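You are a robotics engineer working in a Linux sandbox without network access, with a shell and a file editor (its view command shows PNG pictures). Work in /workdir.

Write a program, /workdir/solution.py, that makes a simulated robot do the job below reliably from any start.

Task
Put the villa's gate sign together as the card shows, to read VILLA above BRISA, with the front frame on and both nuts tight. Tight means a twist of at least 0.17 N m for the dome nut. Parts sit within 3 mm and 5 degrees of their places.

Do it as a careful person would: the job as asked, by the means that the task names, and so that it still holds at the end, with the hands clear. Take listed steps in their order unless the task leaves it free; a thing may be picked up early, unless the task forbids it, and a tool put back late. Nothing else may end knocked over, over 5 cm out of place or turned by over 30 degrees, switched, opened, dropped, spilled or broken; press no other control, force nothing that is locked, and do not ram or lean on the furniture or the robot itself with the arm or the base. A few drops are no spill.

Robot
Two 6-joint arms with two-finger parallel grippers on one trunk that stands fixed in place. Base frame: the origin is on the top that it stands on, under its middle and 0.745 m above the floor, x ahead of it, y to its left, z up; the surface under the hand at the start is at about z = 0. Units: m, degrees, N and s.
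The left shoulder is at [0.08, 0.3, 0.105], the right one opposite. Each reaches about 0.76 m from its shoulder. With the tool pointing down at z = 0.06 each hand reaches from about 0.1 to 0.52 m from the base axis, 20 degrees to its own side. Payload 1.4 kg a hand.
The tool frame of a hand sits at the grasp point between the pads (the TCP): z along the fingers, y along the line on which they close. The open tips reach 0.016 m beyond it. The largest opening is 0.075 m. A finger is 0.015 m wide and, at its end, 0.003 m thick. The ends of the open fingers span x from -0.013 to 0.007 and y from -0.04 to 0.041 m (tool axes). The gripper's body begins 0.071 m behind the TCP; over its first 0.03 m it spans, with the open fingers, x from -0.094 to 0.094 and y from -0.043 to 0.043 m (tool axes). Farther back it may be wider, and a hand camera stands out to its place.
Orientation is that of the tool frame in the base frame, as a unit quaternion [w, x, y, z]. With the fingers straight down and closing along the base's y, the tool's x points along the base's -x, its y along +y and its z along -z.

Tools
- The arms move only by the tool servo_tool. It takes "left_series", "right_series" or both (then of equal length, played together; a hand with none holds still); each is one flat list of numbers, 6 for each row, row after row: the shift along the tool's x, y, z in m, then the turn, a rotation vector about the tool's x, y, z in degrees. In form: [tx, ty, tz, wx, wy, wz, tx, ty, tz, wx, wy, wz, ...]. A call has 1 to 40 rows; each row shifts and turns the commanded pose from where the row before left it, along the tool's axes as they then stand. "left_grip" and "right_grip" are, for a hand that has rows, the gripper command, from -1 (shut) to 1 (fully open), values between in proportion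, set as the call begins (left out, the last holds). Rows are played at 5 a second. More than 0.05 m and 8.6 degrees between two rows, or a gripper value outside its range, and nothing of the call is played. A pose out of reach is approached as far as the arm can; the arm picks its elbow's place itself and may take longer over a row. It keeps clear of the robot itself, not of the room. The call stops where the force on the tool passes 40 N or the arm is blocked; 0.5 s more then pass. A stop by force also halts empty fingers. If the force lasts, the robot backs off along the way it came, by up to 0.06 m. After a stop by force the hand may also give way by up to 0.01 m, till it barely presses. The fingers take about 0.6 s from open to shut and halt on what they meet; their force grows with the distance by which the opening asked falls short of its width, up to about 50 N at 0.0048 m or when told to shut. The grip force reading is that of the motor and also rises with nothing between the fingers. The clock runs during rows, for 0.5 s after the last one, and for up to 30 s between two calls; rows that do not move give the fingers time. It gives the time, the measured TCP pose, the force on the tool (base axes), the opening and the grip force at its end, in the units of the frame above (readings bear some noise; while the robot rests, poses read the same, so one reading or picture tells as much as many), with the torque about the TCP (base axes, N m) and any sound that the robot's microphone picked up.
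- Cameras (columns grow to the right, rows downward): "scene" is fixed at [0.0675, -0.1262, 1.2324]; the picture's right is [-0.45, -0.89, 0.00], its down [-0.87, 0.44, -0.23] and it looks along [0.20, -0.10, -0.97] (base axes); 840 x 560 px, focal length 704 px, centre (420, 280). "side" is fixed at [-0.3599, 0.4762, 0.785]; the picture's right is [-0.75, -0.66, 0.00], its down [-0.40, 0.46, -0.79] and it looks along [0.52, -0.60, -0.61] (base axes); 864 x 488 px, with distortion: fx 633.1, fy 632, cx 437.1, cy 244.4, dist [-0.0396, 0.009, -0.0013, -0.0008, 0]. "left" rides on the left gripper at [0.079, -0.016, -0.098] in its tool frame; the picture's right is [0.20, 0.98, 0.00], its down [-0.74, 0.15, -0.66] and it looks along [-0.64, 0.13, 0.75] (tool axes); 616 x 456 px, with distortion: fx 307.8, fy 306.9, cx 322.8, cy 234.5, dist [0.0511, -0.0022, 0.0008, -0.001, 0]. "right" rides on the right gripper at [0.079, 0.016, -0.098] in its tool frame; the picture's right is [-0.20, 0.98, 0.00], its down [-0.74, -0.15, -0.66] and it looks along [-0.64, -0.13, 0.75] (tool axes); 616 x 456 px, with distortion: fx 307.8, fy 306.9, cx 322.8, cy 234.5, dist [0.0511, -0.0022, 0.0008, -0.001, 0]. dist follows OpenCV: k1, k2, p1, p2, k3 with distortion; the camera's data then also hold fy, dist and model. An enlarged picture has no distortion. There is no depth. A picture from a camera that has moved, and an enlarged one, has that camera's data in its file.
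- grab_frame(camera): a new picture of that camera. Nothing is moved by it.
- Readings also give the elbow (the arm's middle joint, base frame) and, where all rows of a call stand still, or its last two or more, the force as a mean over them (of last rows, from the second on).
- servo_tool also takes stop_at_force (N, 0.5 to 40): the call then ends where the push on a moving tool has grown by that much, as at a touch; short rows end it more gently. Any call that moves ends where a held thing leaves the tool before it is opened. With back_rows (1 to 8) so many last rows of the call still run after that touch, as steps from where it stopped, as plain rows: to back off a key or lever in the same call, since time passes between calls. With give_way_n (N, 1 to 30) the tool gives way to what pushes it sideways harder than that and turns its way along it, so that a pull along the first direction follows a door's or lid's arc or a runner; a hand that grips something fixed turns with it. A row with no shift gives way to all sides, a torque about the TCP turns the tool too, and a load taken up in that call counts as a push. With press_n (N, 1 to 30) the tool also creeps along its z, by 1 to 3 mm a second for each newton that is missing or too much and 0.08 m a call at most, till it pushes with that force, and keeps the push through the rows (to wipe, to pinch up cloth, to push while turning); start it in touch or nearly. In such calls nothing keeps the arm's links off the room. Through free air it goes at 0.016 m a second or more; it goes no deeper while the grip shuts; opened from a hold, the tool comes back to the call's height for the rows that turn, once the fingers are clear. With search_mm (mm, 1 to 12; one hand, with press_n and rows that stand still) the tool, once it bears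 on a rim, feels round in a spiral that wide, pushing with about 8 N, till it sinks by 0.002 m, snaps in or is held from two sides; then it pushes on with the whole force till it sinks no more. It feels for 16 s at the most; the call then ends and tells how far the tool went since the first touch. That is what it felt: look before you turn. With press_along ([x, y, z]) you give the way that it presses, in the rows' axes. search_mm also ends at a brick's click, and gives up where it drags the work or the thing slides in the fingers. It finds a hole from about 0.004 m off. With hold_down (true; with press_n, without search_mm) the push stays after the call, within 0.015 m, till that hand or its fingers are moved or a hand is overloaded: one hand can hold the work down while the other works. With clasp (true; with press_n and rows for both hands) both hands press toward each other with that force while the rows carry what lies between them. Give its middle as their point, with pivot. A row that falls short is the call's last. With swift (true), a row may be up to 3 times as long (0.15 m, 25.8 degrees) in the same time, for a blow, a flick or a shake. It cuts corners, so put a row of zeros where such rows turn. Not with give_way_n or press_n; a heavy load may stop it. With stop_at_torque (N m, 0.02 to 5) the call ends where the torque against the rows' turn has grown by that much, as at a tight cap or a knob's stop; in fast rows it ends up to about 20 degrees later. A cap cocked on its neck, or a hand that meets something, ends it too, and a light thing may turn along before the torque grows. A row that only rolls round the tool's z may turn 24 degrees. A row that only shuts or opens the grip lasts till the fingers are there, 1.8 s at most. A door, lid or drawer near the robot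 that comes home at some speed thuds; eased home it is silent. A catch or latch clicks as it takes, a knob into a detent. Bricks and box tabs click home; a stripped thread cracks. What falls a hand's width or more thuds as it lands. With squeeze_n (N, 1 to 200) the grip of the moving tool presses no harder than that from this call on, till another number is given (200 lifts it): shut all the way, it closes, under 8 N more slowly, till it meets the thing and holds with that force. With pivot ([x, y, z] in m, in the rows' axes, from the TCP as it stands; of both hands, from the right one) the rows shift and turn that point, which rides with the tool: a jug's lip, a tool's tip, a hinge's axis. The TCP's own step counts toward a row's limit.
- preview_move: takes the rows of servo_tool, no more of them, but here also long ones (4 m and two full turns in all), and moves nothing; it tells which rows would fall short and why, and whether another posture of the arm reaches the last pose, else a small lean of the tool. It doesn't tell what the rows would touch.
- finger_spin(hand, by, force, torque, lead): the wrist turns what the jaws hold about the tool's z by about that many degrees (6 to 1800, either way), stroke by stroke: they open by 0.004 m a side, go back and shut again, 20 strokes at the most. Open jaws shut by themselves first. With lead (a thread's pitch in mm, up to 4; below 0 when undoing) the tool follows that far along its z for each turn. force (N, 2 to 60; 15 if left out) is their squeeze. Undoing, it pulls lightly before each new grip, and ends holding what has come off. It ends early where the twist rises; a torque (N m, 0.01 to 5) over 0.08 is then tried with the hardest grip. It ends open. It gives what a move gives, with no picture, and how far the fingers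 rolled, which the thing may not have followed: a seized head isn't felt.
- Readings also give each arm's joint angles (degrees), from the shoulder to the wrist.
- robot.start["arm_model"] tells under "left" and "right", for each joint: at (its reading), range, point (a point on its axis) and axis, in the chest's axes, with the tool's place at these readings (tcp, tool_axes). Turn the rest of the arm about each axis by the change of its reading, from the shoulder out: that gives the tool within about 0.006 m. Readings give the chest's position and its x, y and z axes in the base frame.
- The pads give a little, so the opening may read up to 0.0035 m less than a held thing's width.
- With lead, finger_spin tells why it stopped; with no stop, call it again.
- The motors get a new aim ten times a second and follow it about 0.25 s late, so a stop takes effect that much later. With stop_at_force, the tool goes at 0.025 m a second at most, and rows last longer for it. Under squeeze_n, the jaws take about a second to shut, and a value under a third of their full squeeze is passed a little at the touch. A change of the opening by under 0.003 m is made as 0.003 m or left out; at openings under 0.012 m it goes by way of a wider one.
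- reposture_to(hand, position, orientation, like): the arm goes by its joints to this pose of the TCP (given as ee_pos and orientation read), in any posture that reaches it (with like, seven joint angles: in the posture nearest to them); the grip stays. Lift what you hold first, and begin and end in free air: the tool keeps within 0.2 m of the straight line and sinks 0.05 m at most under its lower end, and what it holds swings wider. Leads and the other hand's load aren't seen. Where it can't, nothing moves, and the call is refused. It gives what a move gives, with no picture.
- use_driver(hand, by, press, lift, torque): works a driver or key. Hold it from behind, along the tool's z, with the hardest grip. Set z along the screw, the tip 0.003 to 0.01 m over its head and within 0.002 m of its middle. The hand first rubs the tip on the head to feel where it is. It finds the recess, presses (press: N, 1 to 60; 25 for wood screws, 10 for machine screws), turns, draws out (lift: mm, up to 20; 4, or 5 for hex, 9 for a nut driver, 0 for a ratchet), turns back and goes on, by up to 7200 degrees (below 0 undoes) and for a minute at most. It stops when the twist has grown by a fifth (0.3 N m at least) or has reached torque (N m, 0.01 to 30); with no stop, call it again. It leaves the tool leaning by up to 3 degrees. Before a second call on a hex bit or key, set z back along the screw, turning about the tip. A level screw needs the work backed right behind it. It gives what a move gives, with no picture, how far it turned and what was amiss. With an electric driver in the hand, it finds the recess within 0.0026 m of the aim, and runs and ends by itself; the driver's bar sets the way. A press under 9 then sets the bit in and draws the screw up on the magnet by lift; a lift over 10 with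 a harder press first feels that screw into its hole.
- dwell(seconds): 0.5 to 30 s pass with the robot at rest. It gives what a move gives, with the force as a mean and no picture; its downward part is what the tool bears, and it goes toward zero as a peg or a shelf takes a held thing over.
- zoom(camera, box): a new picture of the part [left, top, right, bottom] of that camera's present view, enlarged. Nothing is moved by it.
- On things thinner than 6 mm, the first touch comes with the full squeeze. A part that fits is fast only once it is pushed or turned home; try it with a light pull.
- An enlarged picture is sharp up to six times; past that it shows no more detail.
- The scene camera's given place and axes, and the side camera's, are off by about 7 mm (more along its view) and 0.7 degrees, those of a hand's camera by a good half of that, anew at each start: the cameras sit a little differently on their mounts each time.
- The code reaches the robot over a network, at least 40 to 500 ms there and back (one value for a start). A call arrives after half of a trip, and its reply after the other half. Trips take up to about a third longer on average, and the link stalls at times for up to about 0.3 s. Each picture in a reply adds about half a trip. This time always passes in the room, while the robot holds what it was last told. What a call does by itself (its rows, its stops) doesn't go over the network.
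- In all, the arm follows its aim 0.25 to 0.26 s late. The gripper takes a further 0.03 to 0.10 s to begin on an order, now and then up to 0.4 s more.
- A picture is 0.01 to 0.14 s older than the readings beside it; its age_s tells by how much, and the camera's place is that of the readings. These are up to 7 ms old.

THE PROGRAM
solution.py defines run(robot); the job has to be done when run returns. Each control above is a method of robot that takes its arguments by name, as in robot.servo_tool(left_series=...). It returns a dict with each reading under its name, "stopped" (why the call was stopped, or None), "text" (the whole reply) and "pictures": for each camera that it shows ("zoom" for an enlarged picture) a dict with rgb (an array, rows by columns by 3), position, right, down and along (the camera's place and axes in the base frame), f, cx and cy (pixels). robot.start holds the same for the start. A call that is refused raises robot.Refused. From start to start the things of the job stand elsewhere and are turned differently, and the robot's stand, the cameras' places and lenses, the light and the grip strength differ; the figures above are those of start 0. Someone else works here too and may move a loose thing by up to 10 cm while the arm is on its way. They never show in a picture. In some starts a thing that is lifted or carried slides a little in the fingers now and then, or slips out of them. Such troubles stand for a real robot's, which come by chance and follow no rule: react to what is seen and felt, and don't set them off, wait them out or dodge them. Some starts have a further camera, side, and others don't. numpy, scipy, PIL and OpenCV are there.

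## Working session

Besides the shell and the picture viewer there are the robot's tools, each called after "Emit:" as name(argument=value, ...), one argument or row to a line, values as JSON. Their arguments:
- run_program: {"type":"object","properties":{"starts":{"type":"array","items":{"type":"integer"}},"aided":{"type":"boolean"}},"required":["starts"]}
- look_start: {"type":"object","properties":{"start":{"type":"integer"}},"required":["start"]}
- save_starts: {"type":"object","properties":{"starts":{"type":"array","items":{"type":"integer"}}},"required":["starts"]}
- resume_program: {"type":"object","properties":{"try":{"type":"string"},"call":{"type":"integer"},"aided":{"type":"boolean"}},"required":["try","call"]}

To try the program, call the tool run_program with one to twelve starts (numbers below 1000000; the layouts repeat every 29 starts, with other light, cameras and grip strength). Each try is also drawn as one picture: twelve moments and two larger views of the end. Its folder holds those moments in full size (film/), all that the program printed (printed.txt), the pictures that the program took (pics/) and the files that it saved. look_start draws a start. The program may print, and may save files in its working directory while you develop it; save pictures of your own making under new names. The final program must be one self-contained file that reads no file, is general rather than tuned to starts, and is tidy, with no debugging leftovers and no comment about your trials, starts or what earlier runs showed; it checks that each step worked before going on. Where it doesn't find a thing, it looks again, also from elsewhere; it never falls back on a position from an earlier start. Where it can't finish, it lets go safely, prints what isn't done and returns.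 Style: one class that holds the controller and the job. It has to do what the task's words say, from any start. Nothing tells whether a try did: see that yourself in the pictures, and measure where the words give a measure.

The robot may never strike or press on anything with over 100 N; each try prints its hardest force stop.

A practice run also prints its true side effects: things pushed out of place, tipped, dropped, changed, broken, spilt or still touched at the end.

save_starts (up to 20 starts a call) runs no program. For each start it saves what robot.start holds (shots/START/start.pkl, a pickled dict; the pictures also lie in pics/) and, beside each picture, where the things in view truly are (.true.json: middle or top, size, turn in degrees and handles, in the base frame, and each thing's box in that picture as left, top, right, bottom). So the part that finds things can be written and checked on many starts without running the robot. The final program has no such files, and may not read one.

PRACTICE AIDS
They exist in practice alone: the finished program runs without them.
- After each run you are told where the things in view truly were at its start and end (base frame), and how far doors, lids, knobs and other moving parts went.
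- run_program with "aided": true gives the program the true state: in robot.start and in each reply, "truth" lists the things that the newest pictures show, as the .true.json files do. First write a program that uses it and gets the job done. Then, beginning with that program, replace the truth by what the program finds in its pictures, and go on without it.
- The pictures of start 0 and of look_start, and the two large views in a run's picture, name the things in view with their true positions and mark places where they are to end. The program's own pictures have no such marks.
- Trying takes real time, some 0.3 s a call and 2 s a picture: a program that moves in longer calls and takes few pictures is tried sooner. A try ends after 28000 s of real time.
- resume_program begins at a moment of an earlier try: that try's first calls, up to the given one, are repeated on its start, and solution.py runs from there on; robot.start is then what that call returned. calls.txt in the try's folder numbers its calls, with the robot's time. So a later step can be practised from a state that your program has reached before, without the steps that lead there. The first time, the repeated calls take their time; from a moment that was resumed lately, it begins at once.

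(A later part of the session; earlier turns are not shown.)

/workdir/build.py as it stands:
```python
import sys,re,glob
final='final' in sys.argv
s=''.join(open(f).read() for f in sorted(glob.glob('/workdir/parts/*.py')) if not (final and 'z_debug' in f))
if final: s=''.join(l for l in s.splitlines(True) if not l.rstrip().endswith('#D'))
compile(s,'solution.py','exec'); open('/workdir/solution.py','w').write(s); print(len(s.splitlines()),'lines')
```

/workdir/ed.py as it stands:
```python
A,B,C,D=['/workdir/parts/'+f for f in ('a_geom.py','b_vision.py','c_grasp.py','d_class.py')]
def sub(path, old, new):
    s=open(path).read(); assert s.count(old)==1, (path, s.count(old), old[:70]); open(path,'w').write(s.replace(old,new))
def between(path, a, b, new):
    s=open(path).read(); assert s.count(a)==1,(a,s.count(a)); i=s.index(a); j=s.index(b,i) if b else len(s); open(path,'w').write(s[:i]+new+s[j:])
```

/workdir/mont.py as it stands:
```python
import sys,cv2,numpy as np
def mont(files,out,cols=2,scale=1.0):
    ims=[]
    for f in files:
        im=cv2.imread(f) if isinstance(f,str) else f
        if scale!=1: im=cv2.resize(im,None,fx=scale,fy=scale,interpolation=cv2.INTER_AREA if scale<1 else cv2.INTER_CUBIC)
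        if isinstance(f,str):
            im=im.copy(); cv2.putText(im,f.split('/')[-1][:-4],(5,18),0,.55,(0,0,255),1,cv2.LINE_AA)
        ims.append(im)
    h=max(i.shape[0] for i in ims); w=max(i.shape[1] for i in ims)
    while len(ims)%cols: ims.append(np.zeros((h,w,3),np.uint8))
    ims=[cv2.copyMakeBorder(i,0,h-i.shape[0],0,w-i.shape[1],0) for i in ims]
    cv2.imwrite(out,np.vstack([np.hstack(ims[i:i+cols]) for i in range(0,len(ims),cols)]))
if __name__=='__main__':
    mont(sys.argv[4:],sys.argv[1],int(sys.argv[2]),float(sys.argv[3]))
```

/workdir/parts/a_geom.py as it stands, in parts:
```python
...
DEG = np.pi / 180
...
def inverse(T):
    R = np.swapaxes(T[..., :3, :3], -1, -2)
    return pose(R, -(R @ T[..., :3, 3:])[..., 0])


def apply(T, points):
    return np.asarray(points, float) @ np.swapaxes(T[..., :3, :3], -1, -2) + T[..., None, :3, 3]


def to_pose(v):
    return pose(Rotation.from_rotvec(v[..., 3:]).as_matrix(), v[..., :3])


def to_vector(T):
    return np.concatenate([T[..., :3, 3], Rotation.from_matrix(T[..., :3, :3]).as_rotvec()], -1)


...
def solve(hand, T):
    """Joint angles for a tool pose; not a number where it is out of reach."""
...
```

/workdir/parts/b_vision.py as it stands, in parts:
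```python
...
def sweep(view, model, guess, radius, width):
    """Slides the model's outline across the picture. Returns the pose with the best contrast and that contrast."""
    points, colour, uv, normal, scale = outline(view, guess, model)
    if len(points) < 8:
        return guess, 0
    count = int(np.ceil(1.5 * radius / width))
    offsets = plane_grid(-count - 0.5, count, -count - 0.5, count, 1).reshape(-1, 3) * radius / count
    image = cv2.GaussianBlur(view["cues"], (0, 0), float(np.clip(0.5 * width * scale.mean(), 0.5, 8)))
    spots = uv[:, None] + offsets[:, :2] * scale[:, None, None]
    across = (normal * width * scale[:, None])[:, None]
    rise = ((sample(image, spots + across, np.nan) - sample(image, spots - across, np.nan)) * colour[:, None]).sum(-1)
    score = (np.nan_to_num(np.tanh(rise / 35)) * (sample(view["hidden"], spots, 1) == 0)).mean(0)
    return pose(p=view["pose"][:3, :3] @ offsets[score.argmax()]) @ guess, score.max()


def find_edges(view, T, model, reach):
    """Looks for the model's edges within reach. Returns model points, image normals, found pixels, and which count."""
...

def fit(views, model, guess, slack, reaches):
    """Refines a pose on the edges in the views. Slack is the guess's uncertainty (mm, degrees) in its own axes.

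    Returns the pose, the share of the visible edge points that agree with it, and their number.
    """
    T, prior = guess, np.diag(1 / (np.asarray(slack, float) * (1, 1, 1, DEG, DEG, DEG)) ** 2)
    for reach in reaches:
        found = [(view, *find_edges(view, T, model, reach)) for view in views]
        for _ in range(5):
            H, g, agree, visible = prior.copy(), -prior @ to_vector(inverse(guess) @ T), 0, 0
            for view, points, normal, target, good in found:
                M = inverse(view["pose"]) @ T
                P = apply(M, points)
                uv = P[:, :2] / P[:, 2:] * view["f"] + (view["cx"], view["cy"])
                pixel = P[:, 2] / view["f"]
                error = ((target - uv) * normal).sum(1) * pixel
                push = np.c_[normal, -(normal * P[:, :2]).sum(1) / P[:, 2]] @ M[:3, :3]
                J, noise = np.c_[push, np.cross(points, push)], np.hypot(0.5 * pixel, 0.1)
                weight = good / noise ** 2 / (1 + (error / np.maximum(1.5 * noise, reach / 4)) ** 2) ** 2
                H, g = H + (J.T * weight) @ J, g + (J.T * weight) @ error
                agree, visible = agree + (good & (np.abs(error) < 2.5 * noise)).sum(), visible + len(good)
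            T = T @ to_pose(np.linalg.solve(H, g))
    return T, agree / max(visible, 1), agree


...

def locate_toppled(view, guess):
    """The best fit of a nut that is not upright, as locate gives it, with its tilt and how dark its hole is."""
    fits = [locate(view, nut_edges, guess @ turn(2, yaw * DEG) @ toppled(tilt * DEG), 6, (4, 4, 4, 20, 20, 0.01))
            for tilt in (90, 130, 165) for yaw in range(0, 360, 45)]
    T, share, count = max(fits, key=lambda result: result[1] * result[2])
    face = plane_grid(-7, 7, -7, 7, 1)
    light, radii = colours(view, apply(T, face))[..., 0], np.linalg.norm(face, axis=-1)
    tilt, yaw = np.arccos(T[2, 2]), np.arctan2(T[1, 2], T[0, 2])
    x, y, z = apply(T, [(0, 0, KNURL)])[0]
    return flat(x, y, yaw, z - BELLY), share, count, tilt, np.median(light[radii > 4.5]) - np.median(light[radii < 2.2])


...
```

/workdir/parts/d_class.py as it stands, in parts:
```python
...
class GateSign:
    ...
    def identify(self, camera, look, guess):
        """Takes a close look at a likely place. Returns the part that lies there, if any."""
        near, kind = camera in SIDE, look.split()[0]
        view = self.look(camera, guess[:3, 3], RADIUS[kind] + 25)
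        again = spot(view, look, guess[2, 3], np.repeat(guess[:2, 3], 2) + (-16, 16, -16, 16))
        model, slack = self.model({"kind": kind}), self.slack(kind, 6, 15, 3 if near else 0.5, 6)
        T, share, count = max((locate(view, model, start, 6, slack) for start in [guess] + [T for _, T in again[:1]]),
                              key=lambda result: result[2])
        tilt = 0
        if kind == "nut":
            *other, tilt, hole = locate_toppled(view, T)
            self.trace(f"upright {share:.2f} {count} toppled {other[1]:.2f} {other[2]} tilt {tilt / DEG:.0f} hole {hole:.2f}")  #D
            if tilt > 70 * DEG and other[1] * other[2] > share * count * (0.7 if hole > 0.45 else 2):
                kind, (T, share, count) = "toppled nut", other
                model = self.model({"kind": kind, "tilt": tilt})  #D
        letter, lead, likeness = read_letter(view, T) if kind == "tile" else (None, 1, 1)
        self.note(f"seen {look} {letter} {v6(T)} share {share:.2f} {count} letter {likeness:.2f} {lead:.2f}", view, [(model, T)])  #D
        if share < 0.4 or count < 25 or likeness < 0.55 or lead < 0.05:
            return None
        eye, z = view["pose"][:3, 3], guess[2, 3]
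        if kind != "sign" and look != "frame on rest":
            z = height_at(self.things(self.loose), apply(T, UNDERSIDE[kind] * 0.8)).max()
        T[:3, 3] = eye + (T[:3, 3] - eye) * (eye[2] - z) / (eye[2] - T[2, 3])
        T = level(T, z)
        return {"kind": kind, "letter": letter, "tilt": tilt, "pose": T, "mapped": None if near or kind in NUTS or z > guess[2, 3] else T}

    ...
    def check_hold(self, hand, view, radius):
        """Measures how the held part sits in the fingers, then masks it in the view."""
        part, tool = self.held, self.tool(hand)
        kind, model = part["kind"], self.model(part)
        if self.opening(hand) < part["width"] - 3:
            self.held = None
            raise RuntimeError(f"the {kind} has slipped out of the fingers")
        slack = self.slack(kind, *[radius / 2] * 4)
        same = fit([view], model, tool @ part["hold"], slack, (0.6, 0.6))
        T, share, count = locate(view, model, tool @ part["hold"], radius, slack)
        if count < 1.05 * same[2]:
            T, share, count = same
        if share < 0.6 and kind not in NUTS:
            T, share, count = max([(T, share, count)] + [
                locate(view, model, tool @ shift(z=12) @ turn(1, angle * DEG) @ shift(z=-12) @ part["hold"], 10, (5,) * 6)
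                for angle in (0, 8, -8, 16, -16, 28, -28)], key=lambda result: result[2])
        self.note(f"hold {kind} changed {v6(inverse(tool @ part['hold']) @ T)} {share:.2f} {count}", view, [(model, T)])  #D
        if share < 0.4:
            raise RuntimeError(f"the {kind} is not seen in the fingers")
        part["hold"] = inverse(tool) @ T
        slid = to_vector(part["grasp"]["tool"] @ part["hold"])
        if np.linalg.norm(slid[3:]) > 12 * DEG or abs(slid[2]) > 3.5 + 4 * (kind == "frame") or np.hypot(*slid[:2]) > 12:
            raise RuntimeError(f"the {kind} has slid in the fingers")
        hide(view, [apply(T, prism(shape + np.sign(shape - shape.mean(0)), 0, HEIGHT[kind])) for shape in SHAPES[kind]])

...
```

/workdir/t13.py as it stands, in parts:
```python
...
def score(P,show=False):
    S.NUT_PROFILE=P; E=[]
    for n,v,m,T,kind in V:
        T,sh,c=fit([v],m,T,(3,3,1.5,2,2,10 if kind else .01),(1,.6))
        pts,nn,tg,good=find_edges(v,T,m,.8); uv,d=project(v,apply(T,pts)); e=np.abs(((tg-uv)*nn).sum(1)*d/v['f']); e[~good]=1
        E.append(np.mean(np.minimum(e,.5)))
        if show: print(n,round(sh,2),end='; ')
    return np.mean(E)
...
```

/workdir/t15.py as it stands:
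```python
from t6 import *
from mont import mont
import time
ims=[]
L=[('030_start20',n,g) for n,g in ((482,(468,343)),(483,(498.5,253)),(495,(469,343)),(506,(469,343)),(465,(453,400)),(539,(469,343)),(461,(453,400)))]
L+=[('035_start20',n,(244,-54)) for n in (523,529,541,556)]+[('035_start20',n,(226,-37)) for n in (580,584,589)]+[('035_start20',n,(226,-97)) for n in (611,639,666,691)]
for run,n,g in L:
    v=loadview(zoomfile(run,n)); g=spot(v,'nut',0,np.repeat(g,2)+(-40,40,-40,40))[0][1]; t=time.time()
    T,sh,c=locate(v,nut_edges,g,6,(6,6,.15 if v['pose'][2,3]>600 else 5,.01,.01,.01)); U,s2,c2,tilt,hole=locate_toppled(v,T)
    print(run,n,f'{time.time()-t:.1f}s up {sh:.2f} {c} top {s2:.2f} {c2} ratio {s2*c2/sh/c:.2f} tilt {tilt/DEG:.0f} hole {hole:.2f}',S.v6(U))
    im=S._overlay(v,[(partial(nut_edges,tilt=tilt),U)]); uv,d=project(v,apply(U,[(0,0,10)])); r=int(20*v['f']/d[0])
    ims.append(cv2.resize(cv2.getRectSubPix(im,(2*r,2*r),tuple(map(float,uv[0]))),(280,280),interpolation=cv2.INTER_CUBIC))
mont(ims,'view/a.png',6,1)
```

```bash
cd /workdir && grep -v "lag \|routes\|seen tile\|seen sign\|survey\|498.4" runs/036_start20/trace.txt | cut -c1-150 | head -70; python3 mont.py view/a.png 4 0.6 $(grep "sight\|hold\|seen nut" runs/036_start20/trace.txt | grep -v 498.4 | grep -o "\[[0-9]*\]" | tr -d '[]' | awk '{printf "runs/036_start20/n%04d.jpg ", $1}' | cut -d' ' -f1,2,4,5,6,7,8,9,12,15,16,17)
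```

```text
615 896s upright 0.60 41 toppled 0.75 69 tilt 155 hole 0.62
615 896s [392] seen nut None [ 214.58   -0.64   -5.43   -0.     -0.   -124.97] share 0.75 69 letter 1.00 1.00
616 896s upright 0.90 61 toppled 0.91 62 tilt 46 hole 0.03
616 896s == toppled nut None at [ 214.    2.    0. -125.] right cost 7.3 grasp 25.5 3.4 to None
621 909s [396] sight toppled nut moved [-1.99 -1.55  3.83  0.    0.    5.29] 0.71 48
623 912s [397] sight toppled nut moved [ 0.24 -0.5  -0.24  0.    0.    0.22] 0.76 52
623 912s hover 15: miss 0.47 [-0.35 -0.26  0.18  0.03  0.3   0.06]
624 914s sunk to [-0.31 -0.17 -0.17  0.04  0.3   0.06]
626 916s [398] grip moved it [-0.81 -0.3  -0.63  0.38  2.35  0.16] 0.76; planned [-1.11 -0.05  0.23  0.4   2.48  0.17]
626 916s gripped 22.7 force 50.2
628 919s [400] hold toppled nut changed [-0.76  0.01  0.03 -0.    0.   -4.21] 0.41 17
632 930s sunk to [-0.72  0.38 -8.44 -0.73 -0.03 -0.47]
639 943s upright 0.54 37 toppled 0.90 61 tilt 139 hole -0.02
639 943s [402] seen nut None [265.52 -73.63  -2.4    0.     0.   125.32] share 0.90 61 letter 1.00 1.00
640 943s upright 0.88 60 toppled 0.87 59 tilt 44 hole 0.04
640 943s == toppled nut None at [265. -73.   0. 125.] left cost 2.8 grasp 25.5 1.0 to None
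641 943s ODD {'left hand would fall short': 'row 1, 2 (row 1: joint 1 at its end (1 is at the shoulder); short by 0.003 m and 0.0 degre'} None
642 943s ODD {'left hand would fall short': 'row 1, 2 (row 1: joint 1 at its end (1 is at the shoulder); short by 0.003 m and 0.0 degre'} None
642 943s penalty inf
642 943s == toppled nut None at [265. -73.   0. 125.] right cost 2.8 grasp 25.5 1.0 to None
647 958s [407] sight toppled nut moved [  0.47  -0.28   0.02  -0.    -0.   -10.98] 0.35 32
653 969s upright 0.57 39 toppled 0.91 62 tilt 139 hole -0.11
653 969s [409] seen nut None [265.76 -74.15  -3.51   0.     0.   124.99] share 0.91 62 letter 1.00 1.00
654 969s upright 0.90 61 toppled 0.74 68 tilt 136 hole 0.01
654 969s == toppled nut None at [265. -73.   0. 125.] right cost 3.3 grasp 25.5 1.0 to None
659 982s [413] sight toppled nut moved [ 1.83  0.68  0.   -0.    0.   -4.49] 0.43 29
665 992s upright 0.53 36 toppled 0.91 62 tilt 139 hole -0.11
665 992s [415] seen nut None [265.7  -74.09  -3.38   0.     0.   124.88] share 0.91 62 letter 1.00 1.00
666 992s upright 0.88 60 toppled 0.87 59 tilt 45 hole 0.03
666 992s == toppled nut None at [265. -73.   0. 125.] left cost 7.4 grasp 25.5 3.4 to None
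667 992s ODD {'left hand would fall short': 'row 1, 2 (row 1: joint 1 at its end (1 is at the shoulder); short by 0.003 m and 0.0 degre'} None
668 992s ODD {'left hand would fall short': 'row 1, 2 (row 1: joint 1 at its end (1 is at the shoulder); short by 0.003 m and 0.0 degre'} None
668 992s penalty inf
668 992s == toppled nut None at [265. -73.   0. 125.] right cost 7.7 grasp 25.5 3.4 to None
673 1007s [420] sight toppled nut moved [  0.09   0.1    0.92  -0.    -0.   -11.34] 0.32 29
679 1018s upright 0.51 35 toppled 0.93 63 tilt 139 hole -0.11
679 1018s [422] seen nut None [265.73 -74.1   -3.39   0.     0.   124.83] share 0.93 63 letter 1.00 1.00
680 1018s upright 0.85 58 toppled 0.87 59 tilt 44 hole 0.03
680 1018s == toppled nut None at [265. -73.   0. 125.] right cost 9.8 grasp 25.5 3.4 to None
685 1031s [426] sight toppled nut moved [ 0.93  0.98 -0.13 -0.    0.   -1.39] 0.63 43
687 1034s [427] sight toppled nut moved [ 0.28  0.78 -0.56  0.    0.    0.06] 0.60 41
687 1034s hover 15: miss 1.40 [-0.81 -0.72  1.2   0.21  0.    0.1 ]
689 1036s [428] sight toppled nut moved [ 0.26 -0.27  0.4   0.   -0.    0.21] 0.59 40
689 1036s hover 15: miss 1.57 [ 0.1  -1.57  0.53 -0.04 -0.11  0.25]
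691 1038s [429] sight toppled nut moved [ 0.05  0.09 -0.02 -0.    0.   -0.01] 0.59 40
691 1038s hover 15: miss 1.62 [-0.91  0.93  1.29  0.07  0.12  0.17]
693 1040s [430] sight toppled nut moved [-0.04 -0.05 -0.09 -0.    0.   -0.07] 0.57 39
693 1040s hover 15: miss 1.23 [ 1.32 -0.54  0.31 -0.28 -0.31 -0.31]
694 1043s sunk to [ 0.82 -0.09 -0.08 -0.12 -0.26 -0.34]
696 1044s [431] grip moved it [-0.84  0.89 -1.27 -0.15 -2.44 -0.03] 0.63; planned [-1.7   0.1   0.19 -0.26 -2.76 -0.37]
696 1044s gripped 22.4 force 49.6
698 1047s [433] hold toppled nut changed [-0.26  0.03  1.73  0.   -0.    8.32] 0.80 32
702 1056s sunk to [-1.9   0.24 -3.   -0.37  0.43 -0.17]
709 1068s upright 0.71 48 toppled 0.62 57 tilt 123 hole -0.01
709 1068s [435] seen nut None [ 233.89 -109.63    0.01    0.     -0.      0.  ] share 0.71 48 letter 1.00 1.00
710 1068s upright 0.85 58 toppled 0.88 60 tilt 44 hole 0.03
```

View /workdir/view/a.png

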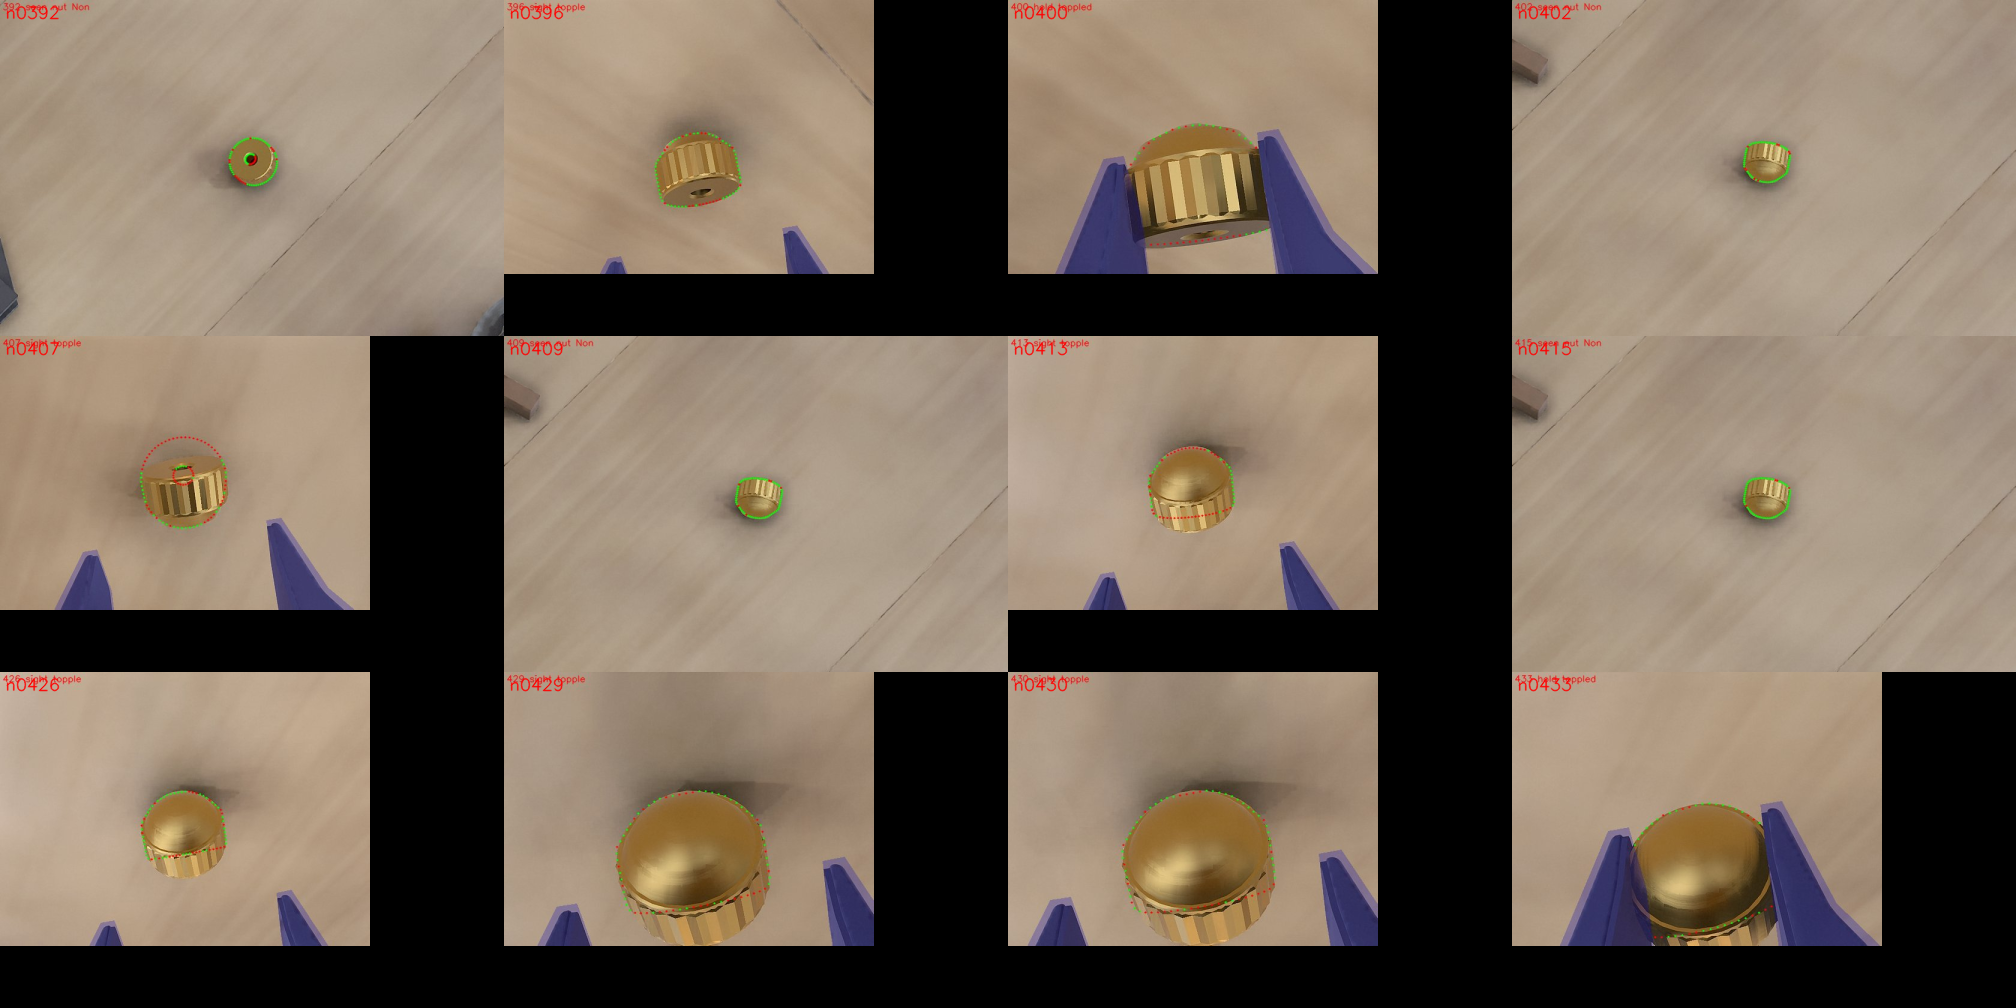

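```bash
cd /workdir && cat > /tmp/e.py <<'EOF'
from ed import *
between(B, "def fit(views, model", "def locate_toppled", '''def fit(view, model, guess, slack, reaches, start=None):
    """Refines a pose on the edges in a view. Slack is the guess's uncertainty (mm, degrees) in its own axes.

    Returns the pose, the share of the visible edge points that agree with it, and their number.
    """
    T, prior = guess if start is None else start, np.diag(1 / (np.multiply(slack, (1, 1, 1, DEG, DEG, DEG))) ** 2)
    for reach in reaches:
        points, normal, target, good = find_edges(view, T, model, reach)
        for _ in range(5):
            M = inverse(view["pose"]) @ T
            P = apply(M, points)
            uv, pixel = P[:, :2] / P[:, 2:] * view["f"] + (view["cx"], view["cy"]), P[:, 2] / view["f"]
            error, noise = ((target - uv) * normal).sum(1) * pixel, np.hypot(0.5 * pixel, 0.1)
            push = np.c_[normal, -(normal * P[:, :2]).sum(1) / P[:, 2]] @ M[:3, :3]
            J = np.c_[push, np.cross(points, push)]
            weighted = J.T * good / noise ** 2 / (1 + (error / np.maximum(1.5 * noise, reach / 4)) ** 2) ** 2
            T = T @ to_pose(np.linalg.solve(prior + weighted @ J, weighted @ error - prior @ to_vector(inverse(guess) @ T)))
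    agree = np.sum(good & (np.abs(error) < 2.5 * noise))
    return T, agree / max(len(good), 1), agree


def locate(view, model, guess, radius, slack):
    """The best fit within radius of a guess, as fit gives it."""
    reaches = [reach for reach in (16, 8, 4, 2, 1, 0.6) if reach <= max(radius, 2)]
    fits = [fit(view, model, guess, slack, reaches)]
    if fits[0][1] < 0.8 and radius > 2:
        start = sweep(view, model, guess, radius, np.clip(radius / 12, 0.7, 2))
        fits += [fit(view, model, guess, slack, reaches[-n:], start) for n in (3, 5)]
    return max(fits, key=lambda result: result[2])


''')
sub(B, '''Returns the pose with the best contrast and that contrast."""''', '''Returns the pose with the best contrast."""''')
sub(B, "        return guess, 0\n", "        return guess\n")
sub(B, "offsets[score.argmax()]) @ guess, score.max()", "offsets[score.argmax()]) @ guess")
sub(D, "fit([view], model,", "fit(view, model,")
sub(B, '''    T, share, count = max(fits, key=lambda result: result[1] * result[2])
    face''', '''    T, share, count = max(fits, key=lambda result: result[1] * result[2] * (1.3 if abs(result[0][2, 2]) < 0.15 else 1))
    face''')
sub(B, '''    """The best fit of a nut that is not upright, as locate gives it, with its tilt and how dark its hole is."""''',
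'''    """The best fit of a nut that is not upright, as locate gives it, with its tilt and how dark its hole is.

    An outline can suit two tilts. Lying on the side is then taken to be the likelier one.
    """''')
EOF
PYTHONPATH=. python3 /tmp/e.py; python3 build.py; sed -i "s/^for run,n,g in L:/L+=[('036_start20',n,g) for n,g in ((615,(214,2)),(639,(265,-73)),(653,(265,-73)),(647,(265,-73)),(659,(265,-73)),(709,(234,-110)))]\nfor run,n,g in L:/" t15.py; python3 t15.py | cut -c1-130 | head -30
```

```text
1653 lines
030_start20 482 0.8s up 0.40 27 top 0.82 56 ratio 4.30 tilt 93 hole -0.07 [466.3  344.72  -2.51   0.     0.   111.04]
030_start20 483 0.8s up 0.93 63 top 0.91 62 ratio 0.97 tilt 45 hole 0.03 [498.43 253.3   -6.74   0.     0.   152.56]
030_start20 495 0.8s up 0.43 29 top 0.84 57 ratio 3.86 tilt 92 hole -0.03 [461.83 352.79   0.41   0.     0.   110.83]
030_start20 506 0.9s up 0.40 27 top 0.75 69 ratio 4.83 tilt 90 hole 0.73 [468.93 363.31   0.92   0.     0.   110.16]
030_start20 465 0.9s up 0.68 46 top 0.72 49 ratio 1.13 tilt 66 hole 0.21 [448.07 410.13  -4.43   0.     0.   112.73]
030_start20 539 0.8s up 0.38 26 top 0.71 48 ratio 3.41 tilt 93 hole -0.01 [471.8  351.39   9.56   0.     0.   109.21]
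030_start20 461 0.9s up 0.74 50 top 0.61 56 ratio 0.93 tilt 167 hole 0.30 [448.94 410.09  -4.36   0.     0.   -28.28]
035_start20 523 0.5s up 0.46 31 top 0.90 83 ratio 5.30 tilt 157 hole 0.80 [245.81 -57.06  -6.65   0.     0.    73.93]
035_start20 529 0.7s up 0.37 25 top 0.82 56 ratio 5.02 tilt 163 hole 0.35 [226.69 -65.7   10.33   0.     0.    69.18]
035_start20 541 0.8s up 0.78 53 top 0.74 68 ratio 1.22 tilt 145 hole 0.10 [232.26 -31.69   1.74   0.     0.    73.91]
035_start20 556 0.5s up 0.38 26 top 0.91 84 ratio 7.71 tilt 162 hole 0.86 [225.27 -66.55   2.81   0.     0.    70.65]
035_start20 580 0.8s up 0.81 55 top 0.71 65 ratio 1.03 tilt 179 hole 0.82 [223.39 -32.84   4.36   0.     0.   -21.86]
035_start20 584 0.8s up 0.76 52 top 0.73 67 ratio 1.23 tilt 179 hole 0.82 [223.52 -33.25   3.48  -0.    -0.   -97.93]
035_start20 589 0.8s up 0.51 35 top 0.79 73 ratio 3.22 tilt 178 hole 0.11 [211.9  -14.17   3.44   0.     0.    22.83]
035_start20 611 0.8s up 0.74 50 top 0.74 68 ratio 1.37 tilt 174 hole 0.86 [225.39 -96.14   2.06   0.     0.   -86.71]
035_start20 639 0.8s up 0.74 50 top 0.73 67 ratio 1.33 tilt 178 hole 0.92 [225.42 -94.46   3.31  -0.    -0.   -90.92]
035_start20 666 0.8s up 0.84 57 top 0.77 71 ratio 1.15 tilt 177 hole 0.90 [ 226.5   -95.97    1.93   -0.     -0.   -118.54]
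035_start20 691 0.8s up 0.78 53 top 0.76 70 ratio 1.29 tilt 170 hole 0.93 [226.31 -96.57   1.85   0.     0.   -69.89]
036_start20 615 0.8s up 0.57 39 top 0.74 68 ratio 2.25 tilt 155 hole 0.62 [ 214.72   -0.94   -6.19   -0.     -0.   -125.99]
036_start20 639 0.7s up 0.57 39 top 0.85 58 ratio 2.21 tilt 95 hole -0.05 [265.81 -74.23  -3.72   0.     0.   121.83]
036_start20 653 0.7s up 0.54 37 top 0.85 58 ratio 2.46 tilt 95 hole -0.05 [265.76 -74.16  -3.58   0.     0.   121.99]
036_start20 647 0.8s up 0.43 29 top 0.88 60 ratio 4.28 tilt 87 hole 0.08 [252.4  -54.17   1.62   0.     0.   122.54]
036_start20 659 0.8s up 0.59 40 top 0.81 55 ratio 1.89 tilt 90 hole -0.01 [259.27 -49.85   2.99   0.     0.   122.06]
036_start20 709 0.8s up 0.62 42 top 0.65 60 ratio 1.51 tilt 130 hole 0.11 [ 232.71 -108.01   -3.87   -0.     -0.   -139.09]
```

```bash
cd /workdir && cat > /tmp/e.py <<'EOF'
from ed import *
sub(D, "(0.7 if hole > 0.45 else 2)", "(0.7 if hole > 0.45 else 1.3 if tilt < 105 * DEG else 2)")
EOF
PYTHONPATH=. python3 /tmp/e.py; rm -f resume.txt; python3 build.py; python3 offline.py 0 13 14 23 | cut -c1-200 | head
```

```text
1653 lines
0 tR1 tR1 tR1 tR9 tR1 tR1 tL11> tR1 tR5 tR9 tR2 fR5 nR1 nR14> nR0 3s
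13 tR2 tR4 tR2 tR1 tL13> tR1 tL5 tR18> tR1 tL10> tR1 tR1 tR10> tR1 fR3 nL1 nR15> nR0 3s
14 tL2 tR1 tR2 tR2 tL2 tL10> tL1 tR14 tL3 tR13> tR1 tR10> tR1 fR1 nL0 nR1 3s
23 tL1 tL1 tL2 tL2 tL3 tL3 tL11 tL7 tR11> tL1 tR6 fR15 nL0 nL1 3s
```

Emit:
run_program(
  starts=[14,20,6,7,13,23],
)

```text
start 14: the program ran to its end; ended at 1696 s after 884 calls; force stops 0; side effects: none; picture: runs/037_start14/film.png
truly, at the start (base frame, m): letter tile middle [0.38, -0.15, 0.005], turned 92.0 degrees; letter tile middle [0.271, 0.38, 0.005], turned -95.0 degrees; letter tile middle [0.444, -0.047, 0.005], turned 69.0 degrees; letter tile middle [0.365, -0.048, 0.005], turned -91.0 degrees; letter tile middle [0.079, -0.018, 0.005], turned 176.0 degrees; letter tile middle [0.005, 0.106, 0.005], turned -157.0 degrees; letter tile middle [0.462, -0.122, 0.005], turned -66.0 degrees; letter tile middle [0.153, -0.347, 0.005], turned -145.0 degrees; letter tile middle [0.432, 0.093, 0.005], turned 40.0 degrees; letter tile middle [0.274, 0.293, 0.005], turned 159.0 degrees; front frame middle [0.384, -0.299, 0.017], turned -83.0 degrees; dome nut middle [0.396, 0.024, 0.009], turned -61.0 degrees; dome nut middle [0.342, 0.196, 0.009], turned 116.0 degrees; frame rest middle [0.384, -0.299, 0.007], turned -83.0 degrees; clay flower pot middle [0.335, 0.5, 0.043], turned -90.0 degrees; clay flower pot middle [0.305, -0.52, 0.038], turned -90.0 degrees
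truly, at the end (base frame, m): letter tile middle [0.253, 0.061, 0.008], turned -90.0 degrees; letter tile middle [0.186, -0.001, 0.008], turned -90.0 degrees; letter tile middle [0.253, -0.029, 0.008], turned -90.0 degrees; letter tile middle [0.253, 0.001, 0.008], turned -90.0 degrees; letter tile middle [0.186, -0.061, 0.008], turned -90.0 degrees; letter tile middle [0.186, 0.06, 0.008], turned -89.0 degrees; letter tile middle [0.186, 0.029, 0.008], turned -90.0 degrees; letter tile middle [0.253, 0.031, 0.008], turned -90.0 degrees; letter tile middle [0.186, -0.031, 0.008], turned -90.0 degrees; letter tile middle [0.253, -0.061, 0.008], turned -89.0 degrees; front frame middle [0.22, -0.001, 0.015], turned -90.0 degrees; dome nut middle [0.22, -0.1, 0.027], turned -63.0 degrees; dome nut middle [0.219, 0.1, 0.027], turned 103.0 degrees
Setback: the right arm was stopped: stopped in row 8 (right hand): the held thing left the tool; the commanded pose is now the measured one
Setback: the right arm was stopped: stopped in row 8 (right hand): the held thing left the tool; the commanded pose is now the measured one
Setback: the left arm was stopped: stopped in row 8 (left hand): the held thing left the tool; the commanded pose is now the measured one
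The sign is together and both nuts are tight.

start 20: the program ran to its end; ended at 1249 s after 719 calls; force stops 0; side effects: none; picture: runs/037_start20/film.png
truly, at the start (base frame, m): letter tile middle [0.327, -0.06, 0.005], turned 153.0 degrees; letter tile middle [0.157, 0.291, 0.005], turned -175.0 degrees; letter tile middle [0.265, -0.142, 0.005], turned 1.0 degrees; letter tile middle [0.277, 0.485, 0.005], turned -10.0 degrees; letter tile middle [0.222, -0.045, 0.005], turned -104.0 degrees; letter tile middle [0.385, 0.51, 0.005], turned 53.0 degrees; letter tile middle [0.102, 0.115, 0.005], turned -132.0 degrees; letter tile middle [0.151, 0.198, 0.005], turned -118.0 degrees; letter tile middle [0.488, 0.35, 0.005], turned 97.0 degrees; letter tile middle [0.079, 0.491, 0.005], turned 129.0 degrees; front frame middle [0.482, -0.057, 0.017], turned -79.0 degrees; dome nut middle [0.495, 0.264, 0.009], turned -40.0 degrees; dome nut middle [0.45, 0.411, 0.009], turned -106.0 degrees; clay flower pot middle [0.405, -0.27, 0.038], turned -90.0 degrees; sign back middle [0.334, 0.25, 0.013], turned -90.0 degrees; frame rest middle [0.482, -0.057, 0.007], turned -79.0 degrees
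truly, at the end (base frame, m): letter tile middle [0.354, 0.31, 0.008], turned -91.0 degrees; letter tile middle [0.286, 0.25, 0.008], turned -90.0 degrees; letter tile middle [0.354, 0.248, 0.008], turned -90.0 degrees; letter tile middle [0.353, 0.218, 0.008], turned -90.0 degrees; letter tile middle [0.353, 0.188, 0.008], turned -90.0 degrees; letter tile middle [0.287, 0.311, 0.008], turned -91.0 degrees; letter tile middle [0.287, 0.281, 0.008], turned -91.0 degrees; letter tile middle [0.353, 0.278, 0.008], turned -90.0 degrees; letter tile middle [0.286, 0.219, 0.008], turned -90.0 degrees; letter tile middle [0.286, 0.189, 0.008], turned -90.0 degrees; front frame middle [0.319, 0.249, 0.015], turned -90.0 degrees; dome nut middle [0.319, 0.149, 0.027], turned 121.0 degrees; dome nut middle [0.321, 0.349, 0.027], turned 75.0 degrees
Setback: the right arm was stopped: stopped in row 11 (right hand): the held thing left the tool; the commanded pose is now the measured one
The sign is together and both nuts are tight.

start 6: the program ran to its end; ended at 1267 s after 642 calls; force stops 0; side effects: none; picture: runs/037_start6/film.png
truly, at the start (base frame, m): letter tile middle [0.398, -0.475, 0.005], turned 137.0 degrees; letter tile middle [0.258, -0.064, 0.005], turned 5.0 degrees; letter tile middle [0.273, -0.586, 0.005], turned 64.0 degrees; letter tile middle [0.34, 0.14, 0.005], turned -54.0 degrees; letter tile middle [0.39, -0.089, 0.005], turned -118.0 degrees; letter tile middle [0.453, 0.04, 0.005], turned -28.0 degrees; letter tile middle [0.189, -0.147, 0.005], turned 27.0 degrees; letter tile middle [0.188, -0.53, 0.005], turned -53.0 degrees; letter tile middle [0.145, 0.069, 0.005], turned -42.0 degrees; letter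 tile middle [0.059, -0.093, 0.005], turned 106.0 degrees; front frame middle [0.539, -0.552, 0.017], turned -90.0 degrees; dome nut middle [0.393, 0.028, 0.009], turned -85.0 degrees; dome nut middle [0.458, -0.08, 0.009], turned -84.0 degrees; clay flower pot middle [0.435, 0.25, 0.043], turned -90.0 degrees; sign back middle [0.334, -0.25, 0.013], turned -90.0 degrees; sign card middle [0.682, -0.192, 0.133], turned -91.0 degrees
truly, at the end (base frame, m): letter tile middle [0.352, -0.189, 0.008], turned -90.0 degrees; letter tile middle [0.286, -0.251, 0.008], turned -90.0 degrees; letter tile middle [0.353, -0.249, 0.008], turned -90.0 degrees; letter tile middle [0.353, -0.279, 0.008], turned -90.0 degrees; letter tile middle [0.286, -0.311, 0.008], turned -90.0 degrees; letter tile middle [0.286, -0.191, 0.008], turned -90.0 degrees; letter tile middle [0.286, -0.221, 0.008], turned -90.0 degrees; letter tile middle [0.353, -0.219, 0.008], turned -90.0 degrees; letter tile middle [0.286, -0.281, 0.008], turned -90.0 degrees; letter tile middle [0.353, -0.31, 0.008], turned -90.0 degrees; front frame middle [0.319, -0.249, 0.015], turned 90.0 degrees; dome nut middle [0.319, -0.15, 0.027], turned 88.0 degrees; dome nut middle [0.319, -0.35, 0.027], turned 52.0 degrees
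Setback: the fingers do not get down to the frame
The sign is together and both nuts are tight.

start 7: the program ran to its end; ended at 1477 s after 838 calls; force stops 0; side effects: none; picture: runs/037_start7/film.png
truly, at the start (base frame, m): letter tile middle [0.154, -0.104, 0.005], turned -131.0 degrees; letter tile middle [0.284, 0.124, 0.005], turned -10.0 degrees; letter tile middle [0.317, -0.289, 0.005], turned -10.0 degrees; letter tile middle [0.367, 0.315, 0.005], turned 128.0 degrees; letter tile middle [0.324, -0.385, 0.005], turned -62.0 degrees; letter tile middle [0.183, 0.058, 0.005], turned -127.0 degrees; letter tile middle [0.193, -0.493, 0.005], turned 55.0 degrees; letter tile middle [0.175, -0.251, 0.005], turned 25.0 degrees; letter tile middle [0.46, 0.278, 0.005], turned -29.0 degrees; letter tile middle [0.246, 0.209, 0.005], turned -144.0 degrees; front frame middle [0.519, -0.265, 0.017], turned -88.0 degrees; dome nut middle [0.454, 0.044, 0.009], turned 21.0 degrees; dome nut middle [0.4, 0.189, 0.009], turned -95.0 degrees; frame rest middle [0.519, -0.265, 0.007], turned -88.0 degrees; clay flower pot middle [0.435, 0.45, 0.043], turned -90.0 degrees; sign back middle [0.334, -0.05, 0.013], turned -90.0 degrees
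truly, at the end (base frame, m): letter tile middle [0.353, 0.011, 0.008], turned -90.0 degrees; letter tile middle [0.285, -0.05, 0.008], turned -90.0 degrees; letter tile middle [0.353, -0.049, 0.008], turned -90.0 degrees; letter tile middle [0.353, -0.079, 0.008], turned -90.0 degrees; letter tile middle [0.352, -0.11, 0.008], turned -90.0 degrees; letter tile middle [0.286, 0.01, 0.008], turned -90.0 degrees; letter tile middle [0.285, -0.02, 0.008], turned -90.0 degrees; letter tile middle [0.353, -0.019, 0.008], turned -90.0 degrees; letter tile middle [0.286, -0.08, 0.008], turned -90.0 degrees; letter tile middle [0.286, -0.11, 0.008], turned -91.0 degrees; front frame middle [0.319, -0.05, 0.015], turned -90.0 degrees; dome nut middle [0.319, -0.15, 0.027], turned 137.0 degrees; dome nut middle [0.32, 0.05, 0.027], turned -63.0 degrees
Setback: the tile is not where it was
Setback: a tile does not lie flat in its place
Setback: the left arm was stopped: stopped in row 16 (left hand): the held thing left the tool; the commanded pose is now the measured one
The sign is together and both nuts are tight.

start 13: the program ran to its end; ended at 1450 s after 849 calls; force stops 0; side effects: none; picture: runs/037_start13/film.png
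truly, at the start (base frame, m): letter tile middle [0.221, -0.243, 0.005], turned -146.0 degrees; letter tile middle [0.387, 0.159, 0.005], turned 126.0 degrees; letter tile middle [0.371, -0.236, 0.005], turned -27.0 degrees; letter tile middle [0.508, -0.128, 0.005], turned 97.0 degrees; letter tile middle [0.178, -0.123, 0.005], turned -18.0 degrees; letter tile middle [0.156, -0.02, 0.005], turned -63.0 degrees; letter tile middle [0.312, -0.315, 0.005], turned -114.0 degrees; letter tile middle [0.566, -0.196, 0.005], turned -6.0 degrees; letter tile middle [0.513, 0.169, 0.005], turned 155.0 degrees; letter tile middle [0.221, 0.115, 0.005], turned 38.0 degrees; front frame middle [0.527, -0.318, 0.017], turned -81.0 degrees; dome nut middle [0.562, -0.036, 0.009], turned 30.0 degrees; dome nut middle [0.325, 0.301, 0.009], turned -129.0 degrees; clay flower pot middle [0.435, 0.45, 0.043], turned -90.0 degrees; frame rest middle [0.527, -0.318, 0.007], turned -81.0 degrees; sign back middle [0.334, -0.05, 0.013], turned -90.0 degrees
truly, at the end (base frame, m): letter tile middle [0.353, 0.011, 0.008], turned -90.0 degrees; letter tile middle [0.286, -0.05, 0.008], turned -90.0 degrees; letter tile middle [0.353, -0.051, 0.008], turned -90.0 degrees; letter tile middle [0.354, -0.081, 0.008], turned -90.0 degrees; letter tile middle [0.353, -0.111, 0.008], turned -90.0 degrees; letter tile middle [0.286, 0.011, 0.008], turned -90.0 degrees; letter tile middle [0.286, -0.019, 0.008], turned -90.0 degrees; letter tile middle [0.353, -0.021, 0.008], turned -90.0 degrees; letter tile middle [0.286, -0.08, 0.008], turned -90.0 degrees; letter tile middle [0.286, -0.11, 0.008], turned -90.0 degrees; front frame middle [0.32, -0.05, 0.015], turned 90.0 degrees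; dome nut middle [0.32, -0.15, 0.027], turned 160.0 degrees; dome nut middle [0.319, 0.05, 0.027], turned 178.0 degrees
Setback: the tile is not where it was
Setback: the hand does not settle over its goal
The sign is together and both nuts are tight.

start 23: the program ran to its end; ended at 2643 s after 1419 calls; force stops 0; side effects: none; picture: runs/037_start23/film.png
truly, at the start (base frame, m): letter tile middle [0.505, 0.092, 0.005], turned 46.0 degrees; letter tile middle [0.418, 0.481, 0.005], turned 174.0 degrees; letter tile middle [0.495, -0.021, 0.005], turned -94.0 degrees; letter tile middle [0.469, 0.168, 0.005], turned -56.0 degrees; letter tile middle [0.106, -0.146, 0.005], turned 56.0 degrees; letter tile middle [0.288, 0.408, 0.005], turned -96.0 degrees; letter tile middle [0.185, -0.162, 0.005], turned 152.0 degrees; letter tile middle [0.183, 0.001, 0.005], turned 17.0 degrees; letter tile middle [0.179, 0.195, 0.005], turned 176.0 degrees; letter tile middle [0.147, 0.46, 0.005], turned -142.0 degrees; front frame middle [0.525, -0.123, 0.017], turned -80.0 degrees; dome nut middle [0.416, 0.337, 0.009], turned 161.0 degrees; dome nut middle [0.511, 0.31, 0.009], turned -132.0 degrees; clay flower pot middle [0.405, -0.37, 0.038], turned -90.0 degrees; sign back middle [0.334, 0.15, 0.013], turned -90.0 degrees; frame rest middle [0.525, -0.123, 0.007], turned -80.0 degrees
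truly, at the end (base frame, m): letter tile middle [0.354, 0.211, 0.009], turned -90.0 degrees; letter tile middle [0.287, 0.151, 0.009], turned -90.0 degrees; letter tile middle [0.354, 0.119, 0.009], turned -90.0 degrees; letter tile middle [0.354, 0.151, 0.009], turned -90.0 degrees; letter tile middle [0.353, 0.089, 0.009], turned -90.0 degrees; letter tile middle [0.286, 0.211, 0.009], turned -90.0 degrees; letter tile middle [0.286, 0.181, 0.009], turned -90.0 degrees; letter tile middle [0.354, 0.181, 0.009], turned -90.0 degrees; letter tile middle [0.286, 0.121, 0.009], turned -90.0 degrees; letter tile middle [0.286, 0.089, 0.009], turned -90.0 degrees; front frame middle [0.32, 0.15, 0.016], turned 90.0 degrees; dome nut middle [0.235, -0.139, 0.009], turned 83.0 degrees; dome nut middle [0.511, 0.31, 0.009], turned -132.0 degrees
  c /= stddev[:, None]
  c /= stddev[None, :]
Setback: no part is within reach
Setback: not found: L
Setback: the left arm was stopped: left hand out of reach, approached as far as the arm can
Setback: not found: L
Setback: the tile is not where it was
Setback: not found: L
Setback: not found: L
Setback: the left arm was stopped: stopped in row 10 (left hand): the held thing left the tool; the commanded pose is now the measured one
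Setback: the tile is not where it was
Setback: a pose is out of the right arm's reach
Setback: the nut is not on its stud
Setback: the left arm was stopped: stopped in row 13 (left hand): the held thing left the tool; the commanded pose is now the measured one
Setback: the left arm was stopped: stopped in row 9 (left hand): the held thing left the tool; the commanded pose is now the measured one
Setback: the toppled nut is not where it was
Setback: the toppled nut is not where it was
Setback: the toppled nut is not where it was
Setback: the toppled nut is not where it was
Setback: the toppled nut is not where it was
Setback: the toppled nut is not where it was
Setback: the toppled nut is not where it was
Not done: 2 nuts
```

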